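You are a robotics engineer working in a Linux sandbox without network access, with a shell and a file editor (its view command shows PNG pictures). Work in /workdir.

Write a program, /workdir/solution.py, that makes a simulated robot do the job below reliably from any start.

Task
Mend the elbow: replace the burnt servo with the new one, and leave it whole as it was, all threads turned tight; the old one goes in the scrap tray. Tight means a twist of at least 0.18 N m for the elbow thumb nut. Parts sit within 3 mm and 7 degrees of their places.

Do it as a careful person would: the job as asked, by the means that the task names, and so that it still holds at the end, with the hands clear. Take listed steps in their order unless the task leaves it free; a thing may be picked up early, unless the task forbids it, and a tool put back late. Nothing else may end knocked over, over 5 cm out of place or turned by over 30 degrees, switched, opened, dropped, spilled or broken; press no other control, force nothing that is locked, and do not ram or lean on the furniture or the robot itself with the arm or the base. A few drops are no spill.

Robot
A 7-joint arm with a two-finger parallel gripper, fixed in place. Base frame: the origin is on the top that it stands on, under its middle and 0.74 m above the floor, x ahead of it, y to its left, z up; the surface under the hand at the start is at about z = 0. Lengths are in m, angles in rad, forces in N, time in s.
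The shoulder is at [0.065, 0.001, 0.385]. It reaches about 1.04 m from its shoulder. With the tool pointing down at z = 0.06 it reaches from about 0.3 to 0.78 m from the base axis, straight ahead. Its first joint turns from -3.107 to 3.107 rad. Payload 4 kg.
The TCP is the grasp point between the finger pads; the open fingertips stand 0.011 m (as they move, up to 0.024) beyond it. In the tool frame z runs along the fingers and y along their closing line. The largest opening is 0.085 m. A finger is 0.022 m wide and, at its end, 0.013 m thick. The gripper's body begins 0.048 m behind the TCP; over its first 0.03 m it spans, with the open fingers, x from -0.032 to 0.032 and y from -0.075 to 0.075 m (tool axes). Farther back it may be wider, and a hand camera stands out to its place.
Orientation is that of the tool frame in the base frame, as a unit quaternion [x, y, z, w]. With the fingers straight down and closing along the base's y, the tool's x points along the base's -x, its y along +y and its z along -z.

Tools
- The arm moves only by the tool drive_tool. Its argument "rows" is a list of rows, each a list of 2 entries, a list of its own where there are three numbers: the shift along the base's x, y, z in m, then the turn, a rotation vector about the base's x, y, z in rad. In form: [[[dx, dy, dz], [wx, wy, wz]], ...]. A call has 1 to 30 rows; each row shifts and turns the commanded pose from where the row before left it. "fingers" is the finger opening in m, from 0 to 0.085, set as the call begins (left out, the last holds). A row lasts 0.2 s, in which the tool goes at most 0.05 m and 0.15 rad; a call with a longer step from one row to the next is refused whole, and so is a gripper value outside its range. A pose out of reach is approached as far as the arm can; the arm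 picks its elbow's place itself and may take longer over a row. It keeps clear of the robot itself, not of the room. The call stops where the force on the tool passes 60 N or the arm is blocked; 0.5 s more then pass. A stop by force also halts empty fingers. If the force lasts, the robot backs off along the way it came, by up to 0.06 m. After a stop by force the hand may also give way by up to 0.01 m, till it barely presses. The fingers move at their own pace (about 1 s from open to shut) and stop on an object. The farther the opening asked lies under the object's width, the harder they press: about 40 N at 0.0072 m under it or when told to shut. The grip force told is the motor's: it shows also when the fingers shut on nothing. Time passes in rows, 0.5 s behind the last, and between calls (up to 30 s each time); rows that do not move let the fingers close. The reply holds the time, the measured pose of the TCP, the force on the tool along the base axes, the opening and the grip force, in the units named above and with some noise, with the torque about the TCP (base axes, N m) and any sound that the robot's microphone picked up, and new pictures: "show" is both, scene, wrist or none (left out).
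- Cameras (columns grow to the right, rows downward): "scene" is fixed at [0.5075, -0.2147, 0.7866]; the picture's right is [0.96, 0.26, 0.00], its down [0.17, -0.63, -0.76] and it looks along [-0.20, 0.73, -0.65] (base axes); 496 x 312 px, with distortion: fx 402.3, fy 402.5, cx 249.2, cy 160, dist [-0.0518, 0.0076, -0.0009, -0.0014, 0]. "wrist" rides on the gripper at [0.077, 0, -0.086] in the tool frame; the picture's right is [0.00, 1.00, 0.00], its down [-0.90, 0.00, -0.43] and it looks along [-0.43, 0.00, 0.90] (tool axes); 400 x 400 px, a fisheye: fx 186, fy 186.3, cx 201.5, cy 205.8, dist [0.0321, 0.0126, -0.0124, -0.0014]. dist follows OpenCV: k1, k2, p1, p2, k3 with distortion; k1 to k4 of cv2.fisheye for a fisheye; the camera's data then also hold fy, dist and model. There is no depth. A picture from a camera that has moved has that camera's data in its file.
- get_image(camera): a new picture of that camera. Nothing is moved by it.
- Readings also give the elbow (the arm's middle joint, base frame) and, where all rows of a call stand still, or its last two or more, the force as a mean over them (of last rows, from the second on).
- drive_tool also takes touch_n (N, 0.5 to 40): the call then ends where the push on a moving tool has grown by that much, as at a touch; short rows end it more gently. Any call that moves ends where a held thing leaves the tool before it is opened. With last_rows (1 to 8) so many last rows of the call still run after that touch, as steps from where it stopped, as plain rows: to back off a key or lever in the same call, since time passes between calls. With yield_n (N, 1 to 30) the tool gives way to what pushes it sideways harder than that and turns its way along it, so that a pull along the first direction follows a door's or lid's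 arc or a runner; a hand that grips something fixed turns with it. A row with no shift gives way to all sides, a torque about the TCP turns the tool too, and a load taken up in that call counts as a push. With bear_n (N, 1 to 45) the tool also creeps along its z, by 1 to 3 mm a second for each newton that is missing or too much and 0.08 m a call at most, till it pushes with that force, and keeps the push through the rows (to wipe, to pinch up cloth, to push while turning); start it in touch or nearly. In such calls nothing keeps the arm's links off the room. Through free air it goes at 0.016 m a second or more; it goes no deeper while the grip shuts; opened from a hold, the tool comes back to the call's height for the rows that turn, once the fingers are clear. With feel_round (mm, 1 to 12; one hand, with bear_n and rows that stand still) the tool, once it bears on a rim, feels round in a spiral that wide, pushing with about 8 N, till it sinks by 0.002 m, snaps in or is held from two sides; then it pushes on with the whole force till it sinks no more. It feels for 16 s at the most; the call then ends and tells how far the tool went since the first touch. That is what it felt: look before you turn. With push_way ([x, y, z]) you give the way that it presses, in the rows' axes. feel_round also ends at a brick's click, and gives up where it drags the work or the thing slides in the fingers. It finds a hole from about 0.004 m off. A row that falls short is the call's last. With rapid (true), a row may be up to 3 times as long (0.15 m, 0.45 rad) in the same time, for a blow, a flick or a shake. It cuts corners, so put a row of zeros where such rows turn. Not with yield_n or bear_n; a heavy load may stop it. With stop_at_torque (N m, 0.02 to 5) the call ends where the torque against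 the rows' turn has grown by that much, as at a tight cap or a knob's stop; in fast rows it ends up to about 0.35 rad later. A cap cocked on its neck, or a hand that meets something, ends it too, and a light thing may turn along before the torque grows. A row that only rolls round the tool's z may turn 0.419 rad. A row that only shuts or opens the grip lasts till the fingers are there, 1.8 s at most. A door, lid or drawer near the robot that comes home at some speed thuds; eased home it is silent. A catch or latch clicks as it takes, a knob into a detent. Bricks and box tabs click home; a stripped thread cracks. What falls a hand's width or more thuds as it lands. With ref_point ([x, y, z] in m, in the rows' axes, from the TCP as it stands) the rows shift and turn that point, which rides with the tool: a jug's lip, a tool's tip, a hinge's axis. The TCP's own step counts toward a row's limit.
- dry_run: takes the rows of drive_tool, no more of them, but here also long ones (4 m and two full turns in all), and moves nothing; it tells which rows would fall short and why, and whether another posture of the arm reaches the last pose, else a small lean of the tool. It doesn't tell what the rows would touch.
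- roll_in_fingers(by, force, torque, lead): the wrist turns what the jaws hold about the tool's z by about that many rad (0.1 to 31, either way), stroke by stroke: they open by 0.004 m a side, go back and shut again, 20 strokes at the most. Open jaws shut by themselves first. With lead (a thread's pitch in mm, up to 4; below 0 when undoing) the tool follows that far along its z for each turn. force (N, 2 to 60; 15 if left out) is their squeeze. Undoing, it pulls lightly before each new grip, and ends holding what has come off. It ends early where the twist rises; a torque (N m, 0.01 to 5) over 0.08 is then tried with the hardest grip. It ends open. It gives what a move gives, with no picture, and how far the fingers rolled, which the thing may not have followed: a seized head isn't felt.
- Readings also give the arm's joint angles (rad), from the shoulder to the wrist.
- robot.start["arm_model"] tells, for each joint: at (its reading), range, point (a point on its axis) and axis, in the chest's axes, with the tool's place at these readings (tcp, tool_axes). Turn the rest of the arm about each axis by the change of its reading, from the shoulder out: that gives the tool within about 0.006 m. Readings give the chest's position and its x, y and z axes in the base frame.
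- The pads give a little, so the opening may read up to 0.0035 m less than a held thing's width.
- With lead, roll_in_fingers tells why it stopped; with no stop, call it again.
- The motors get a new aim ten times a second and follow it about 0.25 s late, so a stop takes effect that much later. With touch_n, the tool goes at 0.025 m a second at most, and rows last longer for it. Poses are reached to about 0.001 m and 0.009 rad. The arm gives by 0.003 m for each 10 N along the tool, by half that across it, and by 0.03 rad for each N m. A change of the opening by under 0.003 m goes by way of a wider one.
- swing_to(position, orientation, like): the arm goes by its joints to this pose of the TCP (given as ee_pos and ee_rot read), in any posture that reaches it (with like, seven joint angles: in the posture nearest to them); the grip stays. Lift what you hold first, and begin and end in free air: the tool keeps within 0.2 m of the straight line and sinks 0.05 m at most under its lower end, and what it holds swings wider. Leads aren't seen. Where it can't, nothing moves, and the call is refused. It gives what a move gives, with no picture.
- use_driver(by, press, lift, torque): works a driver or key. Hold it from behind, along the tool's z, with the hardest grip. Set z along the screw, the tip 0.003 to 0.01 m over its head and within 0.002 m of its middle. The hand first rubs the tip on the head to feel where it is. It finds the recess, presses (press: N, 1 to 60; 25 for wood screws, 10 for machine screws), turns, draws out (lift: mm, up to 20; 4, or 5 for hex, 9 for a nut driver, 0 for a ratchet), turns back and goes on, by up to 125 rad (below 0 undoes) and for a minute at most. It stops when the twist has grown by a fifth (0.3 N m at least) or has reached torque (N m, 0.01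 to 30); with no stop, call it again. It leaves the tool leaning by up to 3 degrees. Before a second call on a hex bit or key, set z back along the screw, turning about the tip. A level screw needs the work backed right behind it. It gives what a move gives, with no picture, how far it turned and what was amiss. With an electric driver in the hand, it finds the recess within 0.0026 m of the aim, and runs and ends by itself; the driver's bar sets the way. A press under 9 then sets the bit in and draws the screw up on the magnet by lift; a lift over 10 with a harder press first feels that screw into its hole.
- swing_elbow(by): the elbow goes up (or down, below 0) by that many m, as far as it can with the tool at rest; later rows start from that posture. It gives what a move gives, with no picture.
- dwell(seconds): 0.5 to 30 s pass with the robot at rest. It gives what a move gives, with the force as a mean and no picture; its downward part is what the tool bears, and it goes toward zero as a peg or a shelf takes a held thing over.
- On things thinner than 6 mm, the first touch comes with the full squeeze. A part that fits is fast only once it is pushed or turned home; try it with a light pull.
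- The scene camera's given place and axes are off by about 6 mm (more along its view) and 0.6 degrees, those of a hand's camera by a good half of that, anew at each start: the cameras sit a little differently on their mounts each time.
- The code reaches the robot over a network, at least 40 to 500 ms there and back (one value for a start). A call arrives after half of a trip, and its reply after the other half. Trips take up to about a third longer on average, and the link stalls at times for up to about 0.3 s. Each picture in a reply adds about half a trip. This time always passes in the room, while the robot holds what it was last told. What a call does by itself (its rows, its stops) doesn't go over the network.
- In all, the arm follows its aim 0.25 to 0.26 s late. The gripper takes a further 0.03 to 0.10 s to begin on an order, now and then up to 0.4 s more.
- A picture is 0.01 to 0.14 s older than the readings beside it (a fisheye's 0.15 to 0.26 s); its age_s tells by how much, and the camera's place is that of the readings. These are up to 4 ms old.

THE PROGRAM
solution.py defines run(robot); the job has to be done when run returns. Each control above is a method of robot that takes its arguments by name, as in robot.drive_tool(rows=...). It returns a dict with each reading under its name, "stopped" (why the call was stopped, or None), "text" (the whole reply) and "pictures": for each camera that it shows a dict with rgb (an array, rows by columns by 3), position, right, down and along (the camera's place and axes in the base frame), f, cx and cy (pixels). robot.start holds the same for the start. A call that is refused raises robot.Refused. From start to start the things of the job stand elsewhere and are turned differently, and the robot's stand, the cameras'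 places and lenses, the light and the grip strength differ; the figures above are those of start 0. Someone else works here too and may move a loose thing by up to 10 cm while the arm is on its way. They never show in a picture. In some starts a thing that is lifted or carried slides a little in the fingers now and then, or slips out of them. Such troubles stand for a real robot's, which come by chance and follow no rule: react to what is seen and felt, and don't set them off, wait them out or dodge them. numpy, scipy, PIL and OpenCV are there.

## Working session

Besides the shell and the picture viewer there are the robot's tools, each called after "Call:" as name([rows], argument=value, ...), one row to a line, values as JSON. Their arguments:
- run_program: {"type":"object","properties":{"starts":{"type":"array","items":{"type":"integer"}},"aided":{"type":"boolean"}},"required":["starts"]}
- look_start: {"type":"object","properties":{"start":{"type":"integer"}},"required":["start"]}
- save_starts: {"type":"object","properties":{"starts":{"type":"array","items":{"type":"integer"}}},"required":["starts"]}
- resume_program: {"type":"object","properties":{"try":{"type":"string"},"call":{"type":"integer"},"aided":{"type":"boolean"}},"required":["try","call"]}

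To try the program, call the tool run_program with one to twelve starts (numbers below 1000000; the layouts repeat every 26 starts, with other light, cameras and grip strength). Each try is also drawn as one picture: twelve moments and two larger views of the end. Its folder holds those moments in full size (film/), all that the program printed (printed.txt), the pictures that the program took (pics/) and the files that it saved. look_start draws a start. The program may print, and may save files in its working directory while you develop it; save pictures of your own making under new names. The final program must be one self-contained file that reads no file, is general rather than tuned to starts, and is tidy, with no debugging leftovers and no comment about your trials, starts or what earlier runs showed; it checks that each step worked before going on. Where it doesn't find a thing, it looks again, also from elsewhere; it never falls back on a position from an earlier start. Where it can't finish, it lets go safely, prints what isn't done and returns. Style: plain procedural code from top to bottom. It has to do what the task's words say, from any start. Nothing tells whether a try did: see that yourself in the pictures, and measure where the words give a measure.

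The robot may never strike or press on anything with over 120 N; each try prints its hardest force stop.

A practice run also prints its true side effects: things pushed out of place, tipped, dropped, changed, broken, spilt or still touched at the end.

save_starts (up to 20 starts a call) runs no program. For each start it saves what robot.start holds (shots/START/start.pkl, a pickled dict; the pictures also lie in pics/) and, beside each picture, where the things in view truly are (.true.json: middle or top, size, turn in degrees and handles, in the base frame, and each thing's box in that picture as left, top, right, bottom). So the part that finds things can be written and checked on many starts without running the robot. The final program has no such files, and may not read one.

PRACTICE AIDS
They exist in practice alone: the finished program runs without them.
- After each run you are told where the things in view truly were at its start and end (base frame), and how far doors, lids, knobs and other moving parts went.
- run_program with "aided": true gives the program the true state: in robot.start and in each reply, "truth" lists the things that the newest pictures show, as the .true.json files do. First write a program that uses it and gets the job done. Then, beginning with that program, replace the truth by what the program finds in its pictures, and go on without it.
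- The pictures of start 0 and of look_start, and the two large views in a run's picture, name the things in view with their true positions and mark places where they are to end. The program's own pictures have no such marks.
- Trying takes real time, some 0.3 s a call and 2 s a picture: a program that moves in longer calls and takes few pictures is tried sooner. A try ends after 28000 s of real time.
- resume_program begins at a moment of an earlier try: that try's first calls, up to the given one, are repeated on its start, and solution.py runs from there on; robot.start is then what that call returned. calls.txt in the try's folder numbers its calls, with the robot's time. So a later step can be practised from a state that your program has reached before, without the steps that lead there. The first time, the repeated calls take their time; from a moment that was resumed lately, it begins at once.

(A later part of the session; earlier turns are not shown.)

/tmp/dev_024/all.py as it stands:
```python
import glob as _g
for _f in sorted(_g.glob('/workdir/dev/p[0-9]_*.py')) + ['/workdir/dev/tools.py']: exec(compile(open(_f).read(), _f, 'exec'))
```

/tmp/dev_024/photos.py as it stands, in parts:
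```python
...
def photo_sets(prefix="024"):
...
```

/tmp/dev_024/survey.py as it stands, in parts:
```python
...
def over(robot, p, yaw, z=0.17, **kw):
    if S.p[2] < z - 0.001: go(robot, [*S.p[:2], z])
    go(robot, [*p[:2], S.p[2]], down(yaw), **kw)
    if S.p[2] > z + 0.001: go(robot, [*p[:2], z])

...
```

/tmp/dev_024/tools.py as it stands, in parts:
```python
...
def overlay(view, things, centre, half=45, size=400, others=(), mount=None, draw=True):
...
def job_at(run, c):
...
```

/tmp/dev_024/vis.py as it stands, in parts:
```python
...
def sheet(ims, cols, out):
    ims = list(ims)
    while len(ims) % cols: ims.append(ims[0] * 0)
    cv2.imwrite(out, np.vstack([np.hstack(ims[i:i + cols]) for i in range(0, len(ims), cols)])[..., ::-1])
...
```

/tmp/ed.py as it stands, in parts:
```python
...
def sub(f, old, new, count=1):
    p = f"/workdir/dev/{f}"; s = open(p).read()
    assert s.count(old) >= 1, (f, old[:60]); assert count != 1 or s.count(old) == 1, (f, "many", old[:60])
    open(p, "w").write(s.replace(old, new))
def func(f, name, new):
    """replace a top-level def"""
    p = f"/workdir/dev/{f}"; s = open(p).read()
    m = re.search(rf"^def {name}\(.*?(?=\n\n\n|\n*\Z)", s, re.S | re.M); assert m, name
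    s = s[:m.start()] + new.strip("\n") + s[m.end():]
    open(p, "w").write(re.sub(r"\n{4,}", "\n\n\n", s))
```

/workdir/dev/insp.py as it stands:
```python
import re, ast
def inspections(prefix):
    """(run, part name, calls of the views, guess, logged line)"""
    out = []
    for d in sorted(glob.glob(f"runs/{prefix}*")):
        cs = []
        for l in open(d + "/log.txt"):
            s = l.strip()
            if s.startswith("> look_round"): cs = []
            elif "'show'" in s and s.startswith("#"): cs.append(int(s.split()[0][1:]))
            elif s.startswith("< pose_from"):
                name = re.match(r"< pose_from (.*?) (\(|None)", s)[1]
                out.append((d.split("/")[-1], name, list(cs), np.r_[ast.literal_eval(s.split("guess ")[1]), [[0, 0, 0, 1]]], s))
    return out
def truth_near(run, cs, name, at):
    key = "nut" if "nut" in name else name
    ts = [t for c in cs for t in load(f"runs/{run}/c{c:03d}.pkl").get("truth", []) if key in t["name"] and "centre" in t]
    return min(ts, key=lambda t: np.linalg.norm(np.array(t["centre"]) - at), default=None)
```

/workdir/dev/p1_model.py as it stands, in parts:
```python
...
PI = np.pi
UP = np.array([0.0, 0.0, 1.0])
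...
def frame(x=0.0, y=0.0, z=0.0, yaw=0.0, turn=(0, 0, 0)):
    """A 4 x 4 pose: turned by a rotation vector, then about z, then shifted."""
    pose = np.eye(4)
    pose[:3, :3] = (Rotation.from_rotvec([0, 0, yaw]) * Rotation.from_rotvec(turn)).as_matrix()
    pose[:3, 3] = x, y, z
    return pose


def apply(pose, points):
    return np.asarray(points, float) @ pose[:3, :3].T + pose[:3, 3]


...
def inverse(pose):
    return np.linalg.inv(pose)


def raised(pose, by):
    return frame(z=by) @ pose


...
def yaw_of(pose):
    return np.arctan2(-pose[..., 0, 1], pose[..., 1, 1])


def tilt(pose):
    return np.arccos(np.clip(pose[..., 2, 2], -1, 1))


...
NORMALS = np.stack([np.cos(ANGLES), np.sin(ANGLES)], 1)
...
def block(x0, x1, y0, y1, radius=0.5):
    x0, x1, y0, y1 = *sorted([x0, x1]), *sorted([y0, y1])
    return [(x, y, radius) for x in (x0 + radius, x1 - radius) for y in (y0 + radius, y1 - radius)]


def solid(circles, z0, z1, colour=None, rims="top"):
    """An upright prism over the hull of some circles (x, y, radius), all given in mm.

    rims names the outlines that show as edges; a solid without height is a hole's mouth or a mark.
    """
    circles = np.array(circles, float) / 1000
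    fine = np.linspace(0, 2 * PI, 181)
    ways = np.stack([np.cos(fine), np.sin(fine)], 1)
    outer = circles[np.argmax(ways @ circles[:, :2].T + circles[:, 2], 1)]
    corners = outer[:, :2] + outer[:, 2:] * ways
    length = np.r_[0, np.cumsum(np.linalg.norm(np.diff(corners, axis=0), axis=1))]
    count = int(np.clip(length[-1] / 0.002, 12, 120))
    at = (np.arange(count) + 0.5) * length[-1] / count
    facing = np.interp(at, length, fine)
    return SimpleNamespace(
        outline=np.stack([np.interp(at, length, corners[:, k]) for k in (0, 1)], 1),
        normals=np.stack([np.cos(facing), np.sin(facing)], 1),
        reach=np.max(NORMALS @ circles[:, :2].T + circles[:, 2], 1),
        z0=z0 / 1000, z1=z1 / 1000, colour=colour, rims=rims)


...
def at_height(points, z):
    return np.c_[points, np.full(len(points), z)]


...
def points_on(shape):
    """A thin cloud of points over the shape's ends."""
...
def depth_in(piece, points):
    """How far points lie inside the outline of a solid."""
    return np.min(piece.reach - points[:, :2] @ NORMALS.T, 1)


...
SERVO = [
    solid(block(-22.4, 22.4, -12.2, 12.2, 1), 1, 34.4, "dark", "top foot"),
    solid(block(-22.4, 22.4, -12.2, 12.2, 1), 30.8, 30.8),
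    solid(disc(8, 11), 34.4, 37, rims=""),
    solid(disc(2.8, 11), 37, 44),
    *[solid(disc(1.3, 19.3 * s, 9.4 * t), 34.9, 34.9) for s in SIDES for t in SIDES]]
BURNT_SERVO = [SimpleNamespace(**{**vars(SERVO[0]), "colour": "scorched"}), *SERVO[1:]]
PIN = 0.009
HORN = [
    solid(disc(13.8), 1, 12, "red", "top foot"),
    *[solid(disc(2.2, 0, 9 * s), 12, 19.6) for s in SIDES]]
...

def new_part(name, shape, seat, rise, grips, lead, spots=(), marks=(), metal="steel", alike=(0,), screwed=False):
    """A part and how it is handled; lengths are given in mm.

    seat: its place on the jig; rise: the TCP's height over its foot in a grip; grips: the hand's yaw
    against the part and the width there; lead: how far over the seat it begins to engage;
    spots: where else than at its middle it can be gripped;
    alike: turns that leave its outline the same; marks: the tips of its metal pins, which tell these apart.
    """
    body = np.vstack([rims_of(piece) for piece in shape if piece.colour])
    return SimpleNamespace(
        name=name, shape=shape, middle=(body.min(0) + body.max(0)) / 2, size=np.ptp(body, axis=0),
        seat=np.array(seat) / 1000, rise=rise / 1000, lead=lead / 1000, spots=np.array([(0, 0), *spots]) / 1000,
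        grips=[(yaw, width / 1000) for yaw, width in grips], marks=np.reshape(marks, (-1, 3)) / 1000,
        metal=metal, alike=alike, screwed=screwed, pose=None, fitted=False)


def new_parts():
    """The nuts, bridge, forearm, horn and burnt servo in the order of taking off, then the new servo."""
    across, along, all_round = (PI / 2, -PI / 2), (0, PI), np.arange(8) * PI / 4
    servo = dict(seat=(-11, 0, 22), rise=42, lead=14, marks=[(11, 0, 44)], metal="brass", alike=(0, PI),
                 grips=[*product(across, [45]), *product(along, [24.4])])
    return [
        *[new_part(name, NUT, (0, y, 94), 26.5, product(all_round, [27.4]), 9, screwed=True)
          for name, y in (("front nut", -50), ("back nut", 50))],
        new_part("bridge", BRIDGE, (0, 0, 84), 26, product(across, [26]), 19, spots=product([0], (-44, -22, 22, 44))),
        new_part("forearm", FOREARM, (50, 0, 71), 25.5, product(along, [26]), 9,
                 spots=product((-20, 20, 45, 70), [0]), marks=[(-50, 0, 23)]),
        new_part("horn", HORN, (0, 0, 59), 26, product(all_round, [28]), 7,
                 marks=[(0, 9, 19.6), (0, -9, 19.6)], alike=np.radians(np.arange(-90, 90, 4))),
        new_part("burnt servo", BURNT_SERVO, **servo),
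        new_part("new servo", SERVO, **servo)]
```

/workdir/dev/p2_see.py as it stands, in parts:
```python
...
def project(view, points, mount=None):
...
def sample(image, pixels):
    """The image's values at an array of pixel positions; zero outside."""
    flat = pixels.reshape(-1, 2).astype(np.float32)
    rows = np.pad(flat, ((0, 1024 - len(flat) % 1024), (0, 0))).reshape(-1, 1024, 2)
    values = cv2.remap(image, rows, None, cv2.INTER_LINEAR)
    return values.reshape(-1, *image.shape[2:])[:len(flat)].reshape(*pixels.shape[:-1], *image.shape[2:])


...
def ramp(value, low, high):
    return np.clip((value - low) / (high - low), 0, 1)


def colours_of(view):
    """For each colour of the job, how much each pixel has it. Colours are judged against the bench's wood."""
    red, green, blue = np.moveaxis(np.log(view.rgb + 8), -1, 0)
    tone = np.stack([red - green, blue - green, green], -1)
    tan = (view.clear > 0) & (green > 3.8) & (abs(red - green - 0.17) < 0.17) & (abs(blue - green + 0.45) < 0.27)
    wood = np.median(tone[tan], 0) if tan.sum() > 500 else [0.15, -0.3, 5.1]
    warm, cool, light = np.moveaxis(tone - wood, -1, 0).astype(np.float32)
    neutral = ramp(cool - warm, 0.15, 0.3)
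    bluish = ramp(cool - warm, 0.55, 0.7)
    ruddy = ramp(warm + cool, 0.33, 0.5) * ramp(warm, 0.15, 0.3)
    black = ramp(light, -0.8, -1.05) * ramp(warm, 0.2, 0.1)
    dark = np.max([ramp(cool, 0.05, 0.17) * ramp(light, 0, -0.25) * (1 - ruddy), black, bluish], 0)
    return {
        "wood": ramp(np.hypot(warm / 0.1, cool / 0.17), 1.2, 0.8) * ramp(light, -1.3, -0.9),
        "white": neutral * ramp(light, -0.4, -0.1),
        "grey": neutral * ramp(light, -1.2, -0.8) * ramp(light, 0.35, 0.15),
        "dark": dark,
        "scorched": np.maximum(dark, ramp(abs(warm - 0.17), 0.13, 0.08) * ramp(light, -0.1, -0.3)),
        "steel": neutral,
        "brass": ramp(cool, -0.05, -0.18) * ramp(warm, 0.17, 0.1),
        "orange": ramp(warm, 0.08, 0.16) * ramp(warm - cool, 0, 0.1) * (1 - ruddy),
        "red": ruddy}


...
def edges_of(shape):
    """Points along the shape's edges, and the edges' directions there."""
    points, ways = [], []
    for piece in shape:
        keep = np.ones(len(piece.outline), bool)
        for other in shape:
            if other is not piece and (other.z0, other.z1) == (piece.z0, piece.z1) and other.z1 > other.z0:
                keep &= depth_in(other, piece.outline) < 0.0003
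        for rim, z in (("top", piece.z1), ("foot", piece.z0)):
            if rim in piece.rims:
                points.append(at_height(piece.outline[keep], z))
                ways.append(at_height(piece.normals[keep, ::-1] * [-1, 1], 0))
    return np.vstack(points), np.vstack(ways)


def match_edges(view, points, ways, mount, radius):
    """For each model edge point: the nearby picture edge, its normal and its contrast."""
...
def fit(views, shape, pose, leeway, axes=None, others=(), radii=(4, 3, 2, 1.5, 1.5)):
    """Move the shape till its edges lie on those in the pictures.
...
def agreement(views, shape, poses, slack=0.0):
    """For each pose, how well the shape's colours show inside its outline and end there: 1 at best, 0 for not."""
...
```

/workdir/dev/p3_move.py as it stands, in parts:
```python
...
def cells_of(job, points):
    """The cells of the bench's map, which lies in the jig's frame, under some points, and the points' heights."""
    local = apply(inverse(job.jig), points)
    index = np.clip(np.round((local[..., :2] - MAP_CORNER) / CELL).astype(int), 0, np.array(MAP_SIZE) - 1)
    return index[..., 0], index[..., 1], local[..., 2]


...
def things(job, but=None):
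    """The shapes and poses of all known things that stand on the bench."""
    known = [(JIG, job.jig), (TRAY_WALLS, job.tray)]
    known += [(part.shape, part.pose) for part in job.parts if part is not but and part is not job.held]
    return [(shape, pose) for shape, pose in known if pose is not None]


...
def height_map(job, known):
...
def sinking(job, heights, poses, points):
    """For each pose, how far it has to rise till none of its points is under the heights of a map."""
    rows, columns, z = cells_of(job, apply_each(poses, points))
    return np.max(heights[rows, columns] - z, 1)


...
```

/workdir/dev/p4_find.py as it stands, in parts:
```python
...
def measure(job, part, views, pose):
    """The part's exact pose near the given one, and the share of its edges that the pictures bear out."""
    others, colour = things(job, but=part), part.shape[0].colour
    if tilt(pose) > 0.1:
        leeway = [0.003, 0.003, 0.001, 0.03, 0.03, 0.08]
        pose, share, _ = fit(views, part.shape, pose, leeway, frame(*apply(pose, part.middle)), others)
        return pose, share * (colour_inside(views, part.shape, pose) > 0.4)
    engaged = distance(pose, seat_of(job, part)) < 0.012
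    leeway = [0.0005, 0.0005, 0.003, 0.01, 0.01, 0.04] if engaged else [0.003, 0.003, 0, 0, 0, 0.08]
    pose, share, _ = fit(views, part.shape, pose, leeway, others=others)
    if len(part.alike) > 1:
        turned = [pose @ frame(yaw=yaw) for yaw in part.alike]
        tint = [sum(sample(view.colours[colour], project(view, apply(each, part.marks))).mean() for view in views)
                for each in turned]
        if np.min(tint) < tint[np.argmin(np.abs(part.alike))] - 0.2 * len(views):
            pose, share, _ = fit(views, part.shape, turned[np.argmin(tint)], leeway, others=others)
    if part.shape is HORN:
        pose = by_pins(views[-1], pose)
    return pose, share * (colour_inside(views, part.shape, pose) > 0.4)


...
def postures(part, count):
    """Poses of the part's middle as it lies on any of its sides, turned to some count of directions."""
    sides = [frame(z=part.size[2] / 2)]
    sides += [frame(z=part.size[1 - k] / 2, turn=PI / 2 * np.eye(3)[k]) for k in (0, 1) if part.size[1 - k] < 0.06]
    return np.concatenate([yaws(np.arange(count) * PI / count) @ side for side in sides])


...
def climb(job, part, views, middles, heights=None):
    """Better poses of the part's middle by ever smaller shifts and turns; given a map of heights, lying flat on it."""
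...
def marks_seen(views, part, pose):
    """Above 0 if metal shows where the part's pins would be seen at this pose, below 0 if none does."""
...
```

View /workdir/pics/t.png

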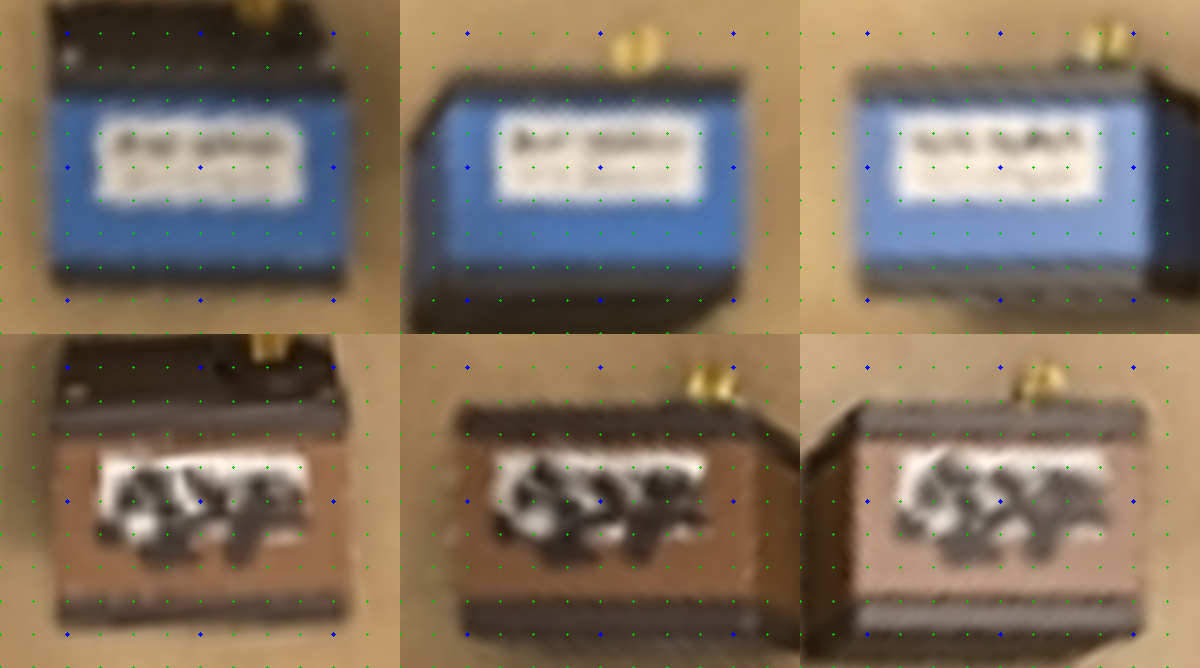

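```bash
cd /workdir && cat > /tmp/e1.py <<'EOF'
exec(open('/workdir/dev/ed.py').read())
sub("p1_model.py", '''PIN = 0.009
HORN''', '''SERVO_SIDES = [
    solid(block(-22.4, 22.4, -12.2, 12.2, 1), 5.5, 30, rims="foot corners"),
    solid(block(-15.5, 15.5, -12.2, 12.2), 14.5, 27.3, rims="top foot corners")]
PIN = 0.009
HORN''')
sub("p1_model.py", '''        reach=np.max(NORMALS''', '''        corners=circles[:, :2] + circles[:, 2:] * np.sign(circles[:, :2]) * 0.7,
        reach=np.max(NORMALS''')
sub("p1_model.py", '''    corners = outer[:, :2] + outer[:, 2:] * ways
    length = np.r_[0, np.cumsum(np.linalg.norm(np.diff(corners, axis=0), axis=1))]''', '''    hull = outer[:, :2] + outer[:, 2:] * ways
    length = np.r_[0, np.cumsum(np.linalg.norm(np.diff(hull, axis=0), axis=1))]''')
sub("p1_model.py", "np.interp(at, length, corners[:, k])", "np.interp(at, length, hull[:, k])")
sub("p1_model.py", '''def new_part(name, shape, seat, rise, grips, lead, spots=(), marks=(), metal="steel", alike=(0,), screwed=False):''',
'''def new_part(name, shape, seat, rise, grips, lead, spots=(), marks=(), metal="steel", alike=(0,), sides=(),
             screwed=False):''')
sub("p1_model.py", '''which tell these apart.
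''', '''which tell these apart;
    sides: further edges that show when it has fallen over.
''')
sub("p1_model.py", "metal=metal, alike=alike, screwed=screwed,", "metal=metal, alike=alike, in_full=[*shape, *sides], screwed=screwed,")
sub("p1_model.py", "grips=[*product(across, [45]), *product(along, [24.4])])", "sides=SERVO_SIDES, grips=[*product(across, [45]), *product(along, [24.4])])")
sub("p2_see.py", '''                ways.append(at_height(piece.normals[keep, ::-1] * [-1, 1], 0))
''', '''                ways.append(at_height(piece.normals[keep, ::-1] * [-1, 1], 0))
        for z in np.arange(piece.z0 + 0.001, piece.z1, 0.002) if "corners" in piece.rims else []:
            points.append(at_height(piece.corners, z))
            ways.append(np.tile(UP, (len(piece.corners), 1)))
''')
sub("p2_see.py", '''        "scorched": np.maximum(dark, ramp(abs(warm - 0.17), 0.13, 0.08) * ramp(light, -0.1, -0.3)),
''', '''        "blue": bluish,
        "scorched": np.maximum(dark - bluish, brown),
''')
sub("p2_see.py", '''    black = ramp''', '''    brown = ramp(abs(warm - 0.16), 0.15, 0.11) * np.maximum(ramp(light, -0.1, -0.3), ramp(warm + cool, 0.07, 0.13))
    black = ramp''')
sub("p4_find.py", '''        pose, share, _ = fit(views, part.shape, pose, leeway, frame(*apply(pose, part.middle)), others)''', '''        pose, share, _ = fit(views, part.in_full, pose, leeway, frame(*apply(pose, part.middle)), others)''')
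func("p4_find.py", "pose_from", '''
def overlap(points, known):
    """How deep some points lie in the bench or in one of the known things."""
    deepest = 0
    for shape, pose in known:
        local = apply(inverse(pose), points)
        for piece in shape:
            depths = [depth_in(piece, local), piece.z1 - local[:, 2], local[:, 2] - piece.z0]
            deepest = max(deepest, np.min(depths, 0).max())
    return deepest


def likelihood(job, part, views, pose):
    """The part's exact pose near the given one, whichever way up, and how much speaks for it: about 1 to 2 if true."""
    others, body = things(job, but=part), points_on(part.shape)
    leeway = [0.003, 0.003, 0.002, 0.05, 0.05, 0.1]
    pose, share, _ = fit(views, part.in_full, pose, leeway, frame(*apply(pose, part.middle)), others)
    afloat = -sinking(job, height_map(job, others), pose[None], body)[0]
    sunk = max(-cells_of(job, apply(pose, body))[2].min(), overlap(apply(pose, body), others))
    score = 1.4 * share + 0.6 * agreement(views, part.shape, pose[None], -0.001)[0] + marks_seen(views, part, pose)
    score -= min(40 * max(afloat, 0), 0.3) + 100 * max(sunk - 0.0015, 0)
    job.last = share, agreement(views, part.shape, pose[None], -0.001)[0], afloat * 1000, sunk * 1000
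    return pose, score + 0.1 * (abs(pose[2, :3]).max() > 0.995) - 0.02 * tilt(pose)


def is_blue(views, part, pose):
    points = apply(pose, at_height(part.shape[0].outline, part.middle[2] / 2))
    return max(sample(view.colours["blue"], project(view, points)).mean() for view in views) > 0.1


def pose_from(job, part, views, guess):
    """The part's pose, whichever way up it lies, from pictures taken round a guess; None if it isn't there."""
    heights = cv2.erode(height_map(job, things(job, but=part)) * (job.unknown == 0), np.ones((3, 3)))
    seeds = frame(*guess[:2, 3], guess[2, 3] - part.size.min() / 2, yaw_of(guess)) @ postures(part, 4)
    flat = [climb(job, part, views, side, heights)[0] for side in np.split(seeds, len(seeds) // 4)]
    results = []
    for middle, flip in product([*flat, *climb(job, part, views, seeds)[:3]], PI * np.eye(4, 3)):
        turned = [middle @ frame(turn=flip) @ frame(*-part.middle) @ frame(yaw=yaw) for yaw in part.alike]
        results.append(likelihood(job, part, views, max(turned, key=lambda pose: marks_seen(views, part, pose))))
    for pose, _ in sorted(results, key=lambda result: -result[1])[:4]:
        results += [likelihood(job, part, views, frame(*0.005 * way) @ pose) for way in NORMALS[::4]]
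    pose, score = max(results, key=lambda result: result[1])
    job.debug = [(s, 0, 0, 0, p) for p, s in results]
    if score < 1 or part.metal == "brass" and is_blue(views, part, pose) != (part.shape is SERVO):
        return None
    if tilt(pose) > 0.1:
        return pose
    level = frame(*pose[:3, 3], yaw_of(pose))
    sunk = sinking(job, heights, level[None], points_on(part.shape))[0]
    return measure(job, part, views, raised(level, sunk if abs(sunk) < 0.003 else 0))[0]
''')
EOF
python3 /tmp/e1.py; cat > dev/evalinsp.py <<'EOF'
"""evalinsp.py PREFIX [indices]: redo the logged inspections offline"""
exec(open('dev/all.py').read()); exec(open('dev/insp.py').read()); exec(open('dev/photos.py').read())
from multiprocessing import Pool
cv2.setNumThreads(1)
if sys.argv[1] == "024":
    I = [(run, name, cs[1:], frame(*np.array(t['centre']) + [0.004, -0.003, 0.003], 1.0), "") for run, name, cs, t in photo_sets()]
else: I = inspections(sys.argv[1])
def one(k):
    run, name, cs, g, s = I[k]
    if not cs: return "", None
    job = job_at(run, cs[0])[0]; part = next(p for p in job.parts if p.name == name); views = [job_at(run, c)[2] for c in cs]
    t0 = time.time(); pose = pose_from(job, part, views, g); dt = time.time() - t0
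    R = sorted(job.debug, key=lambda r: -r[0]); p = R[0][4]; likelihood(job, part, views, p)
    rival = next((r for r in R if p[:3, 2] @ r[4][:3, 2] < 0.8), R[-1])
    box = {"nut": (0,0,.0075), "servo": (0,0,.022), "horn": (0,0,.01), "forearm": (.015,0,.012), "bridge": (0,0,.005)}[name.split()[-1]]
    t = truth_near(run, cs, name, g[:3, 3]); there = t is not None and np.linalg.norm(g[:2, 3] - t['centre'][:2]) < 0.03
    e = np.linalg.norm(apply(p, box) - t['centre']) * 1000 if there else -1; tl = np.degrees(tilt(p))
    dtl = abs(tl - t['tilt']) if there else 0
    if there and name == "bridge": dtl = min(dtl, abs(180 - tl - t['tilt']))
    good = (pose is not None) == there and (not there or e < 4 and dtl < 9)
    line = "%d %s %s %s %s tilt %.0f/%s err %.1f score %.2f rival %.2f | share %.2f col %.2f afloat %.1f sunk %.1f %.0fs" % (k, "  " if good else "!!", run[-3:], name, "found" if pose is not None else "none", tl, t['tilt'] if there else "-", e, R[0][0], rival[0], *job.last, dt)
    half = 90 if name in ('bridge', 'forearm') else 40
    return line, [overlay(v, [(part.in_full, p)], apply(p, part.middle), half, 240) for v in (views * 3)[:3]]
ks = [int(a) for a in sys.argv[2:]] or range(len(I))
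with Pool(2) as pool: out = pool.map(one, ks)
open("/tmp/evalinsp.txt", "w").write("\n".join(l for l, _ in out) + "\n")
for l, _ in out:
    if "!!" in l or len(sys.argv) > 2: print(l)
sc = lambda w: sorted(float(l.split("score ")[1].split()[0]) for l, _ in out if l and ("/- " in l) == w)
print("there", sc(False)[:8], "not there", sc(True)[-8:], len(out))
if len(sys.argv) > 2: sheet([im for _, ims in out for im in ims], 6)
EOF
export OMP_NUM_THREADS=1 OPENBLAS_NUM_THREADS=1; python3 dev/evalinsp.py 024;  python3 dev/evalinsp.py 025
```

```text
there [1.37, 1.62, 1.67, 1.73, 1.75, 1.78, 1.79, 1.82] not there [] 21
1 !! 156 back nut found tilt 175/- err -1.0 score 1.43 rival 1.24 | share 0.80 col 0.41 afloat -12.0 sunk 0.9 6s
2 !! 156 back nut found tilt 93/- err -1.0 score 1.25 rival 0.81 | share 0.71 col 0.55 afloat -124.0 sunk 0.0 5s
14 !! 156 horn found tilt 165/147 err 3.3 score 1.52 rival 1.23 | share 0.69 col 0.96 afloat -126.1 sunk 1.1 11s
32 !! 161 bridge found tilt 17/30 err 0.9 score 1.40 rival 0.97 | share 0.78 col 0.50 afloat -50.6 sunk 0.6 5s
36 !! 162 forearm found tilt 175/- err -1.0 score 1.78 rival 1.56 | share 0.82 col 1.00 afloat 0.4 sunk 0.0 8s
37 !! 162 forearm found tilt 11/- err -1.0 score 2.58 rival 1.79 | share 0.93 col 0.99 afloat 0.5 sunk 0.0 9s
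38 !! 162 horn found tilt 2/- err -1.0 score 1.70 rival 0.98 | share 0.82 col 0.78 afloat -0.4 sunk 0.4 10s
39 !! 162 burnt servo found tilt 88/- err -1.0 score 1.59 rival 0.98 | share 0.71 col 0.59 afloat -2.7 sunk 0.1 10s
there [1.37, 1.4, 1.42, 1.42, 1.48, 1.52, 1.58, 1.66] not there [1.59, 1.64, 1.7, 1.78, 1.78, 1.91, 2.06, 2.58] 59
```

```bash
cd /workdir; wc -l dev/p*.py; cat dev/build.sh; cat dev/p1_model.py
```

```text
  234 dev/p1_model.py
  273 dev/p2_see.py
  280 dev/p3_move.py
  333 dev/p4_find.py
  471 dev/p5_job.py
   12 dev/photos.py
 1603 total
#!/bin/bash
# build.sh [dev] [extra.py]
cd /workdir; cat dev/p[0-9]_*.py > solution.py
if [ "$1" = dev ]; then [ -n "$2" ] && cat $2 >> solution.py; cat dev/wrap.py >> solution.py; fi
python3 -c "import ast;ast.parse(open('solution.py').read())" && wc -l solution.py
"""Replace the burnt servo of the elbow joint with the new one."""
from itertools import product
from types import SimpleNamespace

import cv2
import numpy as np
from scipy import ndimage
from scipy.spatial.transform import Rotation

PI = np.pi
UP = np.array([0.0, 0.0, 1.0])
SIDES = (-1, 1)


# ---------------------------------------------------------------- poses

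def frame(x=0.0, y=0.0, z=0.0, yaw=0.0, turn=(0, 0, 0)):
    """A 4 x 4 pose: turned by a rotation vector, then about z, then shifted."""
    pose = np.eye(4)
    pose[:3, :3] = (Rotation.from_rotvec([0, 0, yaw]) * Rotation.from_rotvec(turn)).as_matrix()
    pose[:3, 3] = x, y, z
    return pose


def apply(pose, points):
    return np.asarray(points, float) @ pose[:3, :3].T + pose[:3, 3]


def apply_each(poses, points):
    return points @ poses[:, :3, :3].transpose(0, 2, 1) + poses[:, None, :3, 3]


def inverse(pose):
    return np.linalg.inv(pose)


def raised(pose, by):
    return frame(z=by) @ pose


def wrap(angle):
    return (angle + PI) % (2 * PI) - PI


def yaw_of(pose):
    return np.arctan2(-pose[..., 0, 1], pose[..., 1, 1])


def tilt(pose):
    return np.arccos(np.clip(pose[..., 2, 2], -1, 1))


def turned_about(point, turn):
    return frame(*point, turn=turn) @ frame(*-np.asarray(point))


def turn_between(a, b):
    return Rotation.from_matrix(b[:3, :3] @ a[:3, :3].T).as_rotvec()


def distance(a, b):
    return np.linalg.norm(a[:3, 3] - b[:3, 3])


def angle(a, b):
    return np.linalg.norm(turn_between(a, b))


def grid(*axes):
    return np.stack(np.meshgrid(*axes, indexing="ij"), -1).reshape(-1, len(axes))


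# ---------------------------------------------------------------- shapes

ANGLES = np.radians(np.arange(0, 360, 15))
NORMALS = np.stack([np.cos(ANGLES), np.sin(ANGLES)], 1)


def disc(radius, x=0.0, y=0.0):
    return [(x, y, radius)]


def block(x0, x1, y0, y1, radius=0.5):
    x0, x1, y0, y1 = *sorted([x0, x1]), *sorted([y0, y1])
    return [(x, y, radius) for x in (x0 + radius, x1 - radius) for y in (y0 + radius, y1 - radius)]


def solid(circles, z0, z1, colour=None, rims="top"):
    """An upright prism over the hull of some circles (x, y, radius), all given in mm.

    rims names the outlines that show as edges; a solid without height is a hole's mouth or a mark.
    """
    circles = np.array(circles, float) / 1000
    fine = np.linspace(0, 2 * PI, 181)
    ways = np.stack([np.cos(fine), np.sin(fine)], 1)
    outer = circles[np.argmax(ways @ circles[:, :2].T + circles[:, 2], 1)]
    hull = outer[:, :2] + outer[:, 2:] * ways
    length = np.r_[0, np.cumsum(np.linalg.norm(np.diff(hull, axis=0), axis=1))]
    count = int(np.clip(length[-1] / 0.002, 12, 120))
    at = (np.arange(count) + 0.5) * length[-1] / count
    facing = np.interp(at, length, fine)
    return SimpleNamespace(
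        outline=np.stack([np.interp(at, length, hull[:, k]) for k in (0, 1)], 1),
        normals=np.stack([np.cos(facing), np.sin(facing)], 1),
        corners=circles[:, :2] + circles[:, 2:] * np.sign(circles[:, :2]) * 0.7,
        reach=np.max(NORMALS @ circles[:, :2].T + circles[:, 2], 1),
        z0=z0 / 1000, z1=z1 / 1000, colour=colour, rims=rims)


def shifted(shape, x, y, z):
    return [SimpleNamespace(**{**vars(piece), "outline": piece.outline + [x, y], "z0": piece.z0 + z,
                               "z1": piece.z1 + z, "reach": piece.reach + NORMALS @ [x, y]}) for piece in shape]


def at_height(points, z):
    return np.c_[points, np.full(len(points), z)]


def rims_of(piece):
    return np.vstack([at_height(piece.outline, piece.z0), at_height(piece.outline, piece.z1)])


def points_on(shape):
    """A thin cloud of points over the shape's ends."""
    points = []
    for piece in [piece for piece in shape if piece.z1 > piece.z0]:
        rims, middle = rims_of(piece), np.r_[piece.outline.mean(0), 0]
        points += [rims[::4], ((rims - middle) * [0.5, 0.5, 1] + middle)[::8]]
    return np.vstack(points)


def depth_in(piece, points):
    """How far points lie inside the outline of a solid."""
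    return np.min(piece.reach - points[:, :2] @ NORMALS.T, 1)


def finger_reach(opening):
    """How far the fingertips stand beyond the TCP."""
    return np.interp(opening, [0.02, 0.036, 0.045, 0.06, 0.085], [0.0241, 0.0231, 0.0218, 0.0189, 0.0107])


def hand_shape(opening):
    """Fingers, knuckles, body and camera in the tool frame."""
    half, tip = 500 * opening, 1000 * finger_reach(opening)
    shape = [solid(block(-11, 11, s * half, s * (half + 13)), tip - 45, tip) for s in SIDES]
    shape += [solid(block(-19, 19, s * (half + 2), s * (half + 35)), -70, tip - 44) for s in SIDES]
    shape += [solid(block(-15, 15, s * 45, s * 75), -90, -34) for s in SIDES]
    shape += [solid(block(-8, 8, s * (half + 13), s * (half + 42)), -50, tip - 31) for s in SIDES]
    return shape + [solid(block(-36, 36, -66, 66, 20), -140, -50), solid(block(40, 102, -22, 22, 8), -130, -70)]


WRIST = [solid(disc(50), z - 60, z) for z in (-150, -270)]
JIG = [
    solid(block(-170, 149.7, -69.7, 69.7), 0, 11.8),
    solid([(-140, 0, 16), (0, 0, 22)], 12, 21.8, "white"),
    solid([(-114.8, 0, 5.8), (-60.2, 0, 5.8)], 21.8, 21.8),
    solid([(0, -50, 12), (0, 50, 12)], 12, 21.8),
    solid(block(-37.3, 15.3, -16, 16), 22, 35.8, rims=""),
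    solid(block(-34.3, 12.6, -13.2, 13.2), 35.8, 35.8),
    solid(block(103, 116.4, -20, 20), 12, 71, rims=""),
    *[solid(block(103, 116.4, 16 * s, 20 * s), 71, 79.5) for s in SIDES],
    *[solid(disc(7, 0, 50 * s), 22, 84) for s in SIDES],
    *[solid(disc(3, 0, 50 * s), 84, 103, rims="") for s in SIDES],
    *[solid(disc(3.5, x, 58.2 * s), 11.8, 11.8) for x in (-158.6, 138.3) for s in SIDES]]
SERVO = [
    solid(block(-22.4, 22.4, -12.2, 12.2, 1), 1, 34.4, "dark", "top foot"),
    solid(block(-22.4, 22.4, -12.2, 12.2, 1), 30.8, 30.8),
    solid(disc(8, 11), 34.4, 37, rims=""),
    solid(disc(2.8, 11), 37, 44),
    *[solid(disc(1.3, 19.3 * s, 9.4 * t), 34.9, 34.9) for s in SIDES for t in SIDES]]
BURNT_SERVO = [SimpleNamespace(**{**vars(SERVO[0]), "colour": "scorched"}), *SERVO[1:]]
SERVO_SIDES = [
    solid(block(-22.4, 22.4, -12.2, 12.2, 1), 5.5, 30, rims="foot corners"),
    solid(block(-15.5, 15.5, -12.2, 12.2), 14.5, 27.3, rims="top foot corners")]
PIN = 0.009
HORN = [
    solid(disc(13.8), 1, 12, "red", "top foot"),
    *[solid(disc(2.2, 0, 9 * s), 12, 19.6) for s in SIDES]]
FOREARM = [
    solid([(-50, 0, 13), (85, 0, 13)], 0.6, 12, "orange", "top foot"),
    solid(disc(17.8, -50), 0.6, 12, "orange", "top foot"),
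    solid([(-10.2, 0, 3.3), (40.2, 0, 3.3)], 12, 12),
    solid(disc(3.9, 85.3), 12, 12),
    solid(disc(4.7, -50), 12, 23),
    *[solid(disc(2.5, -50, 9.1 * s), 12, 12) for s in SIDES]]
BRIDGE = [
    solid([(0, -50, 12.9), (0, 50, 12.9)], 0, 10, "grey", "top foot"),
    solid(disc(5.5), 10, 10),
    *[solid(disc(3.5, 0, 50 * s), 10, 10) for s in SIDES]]
NUT = [
    solid(disc(13.5), 3.8, 15, "dark", "top foot"),
    solid(disc(8), 0, 3.8, rims=""),
    solid(disc(5), 15, 15),
    solid(disc(2.7), 15, 15)]
TRAY = [solid(block(-70, 70, -55, 55, 9), 3, 35, "red")]
TRAY_WALLS = [
    solid(block(-70, 70, -55, 55), 0, 4),
    *[solid(block(-70, 70, 51 * s, 55 * s), 0, 35) for s in SIDES],
    *[solid(block(66 * s, 70 * s, -55, 55), 0, 35) for s in SIDES]]


def new_part(name, shape, seat, rise, grips, lead, spots=(), marks=(), metal="steel", alike=(0,), sides=(),
             screwed=False):
    """A part and how it is handled; lengths are given in mm.

    seat: its place on the jig; rise: the TCP's height over its foot in a grip; grips: the hand's yaw
    against the part and the width there; lead: how far over the seat it begins to engage;
    spots: where else than at its middle it can be gripped;
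    alike: turns that leave its outline the same; marks: the tips of its metal pins, which tell these apart;
    sides: further edges that show when it has fallen over.
    """
    body = np.vstack([rims_of(piece) for piece in shape if piece.colour])
    return SimpleNamespace(
        name=name, shape=shape, middle=(body.min(0) + body.max(0)) / 2, size=np.ptp(body, axis=0),
        seat=np.array(seat) / 1000, rise=rise / 1000, lead=lead / 1000, spots=np.array([(0, 0), *spots]) / 1000,
        grips=[(yaw, width / 1000) for yaw, width in grips], marks=np.reshape(marks, (-1, 3)) / 1000,
        metal=metal, alike=alike, in_full=[*shape, *sides], screwed=screwed, pose=None, fitted=False)


def new_parts():
    """The nuts, bridge, forearm, horn and burnt servo in the order of taking off, then the new servo."""
    across, along, all_round = (PI / 2, -PI / 2), (0, PI), np.arange(8) * PI / 4
    servo = dict(seat=(-11, 0, 22), rise=42, lead=14, marks=[(11, 0, 44)], metal="brass", alike=(0, PI),
                 sides=SERVO_SIDES, grips=[*product(across, [45]), *product(along, [24.4])])
    return [
        *[new_part(name, NUT, (0, y, 94), 26.5, product(all_round, [27.4]), 9, screwed=True)
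          for name, y in (("front nut", -50), ("back nut", 50))],
        new_part("bridge", BRIDGE, (0, 0, 84), 26, product(across, [26]), 19, spots=product([0], (-44, -22, 22, 44))),
        new_part("forearm", FOREARM, (50, 0, 71), 25.5, product(along, [26]), 9,
                 spots=product((-20, 20, 45, 70), [0]), marks=[(-50, 0, 23)]),
        new_part("horn", HORN, (0, 0, 59), 26, product(all_round, [28]), 7,
                 marks=[(0, 9, 19.6), (0, -9, 19.6)], alike=np.radians(np.arange(-90, 90, 4))),
        new_part("burnt servo", BURNT_SERVO, **servo),
        new_part("new servo", SERVO, **servo)]
```

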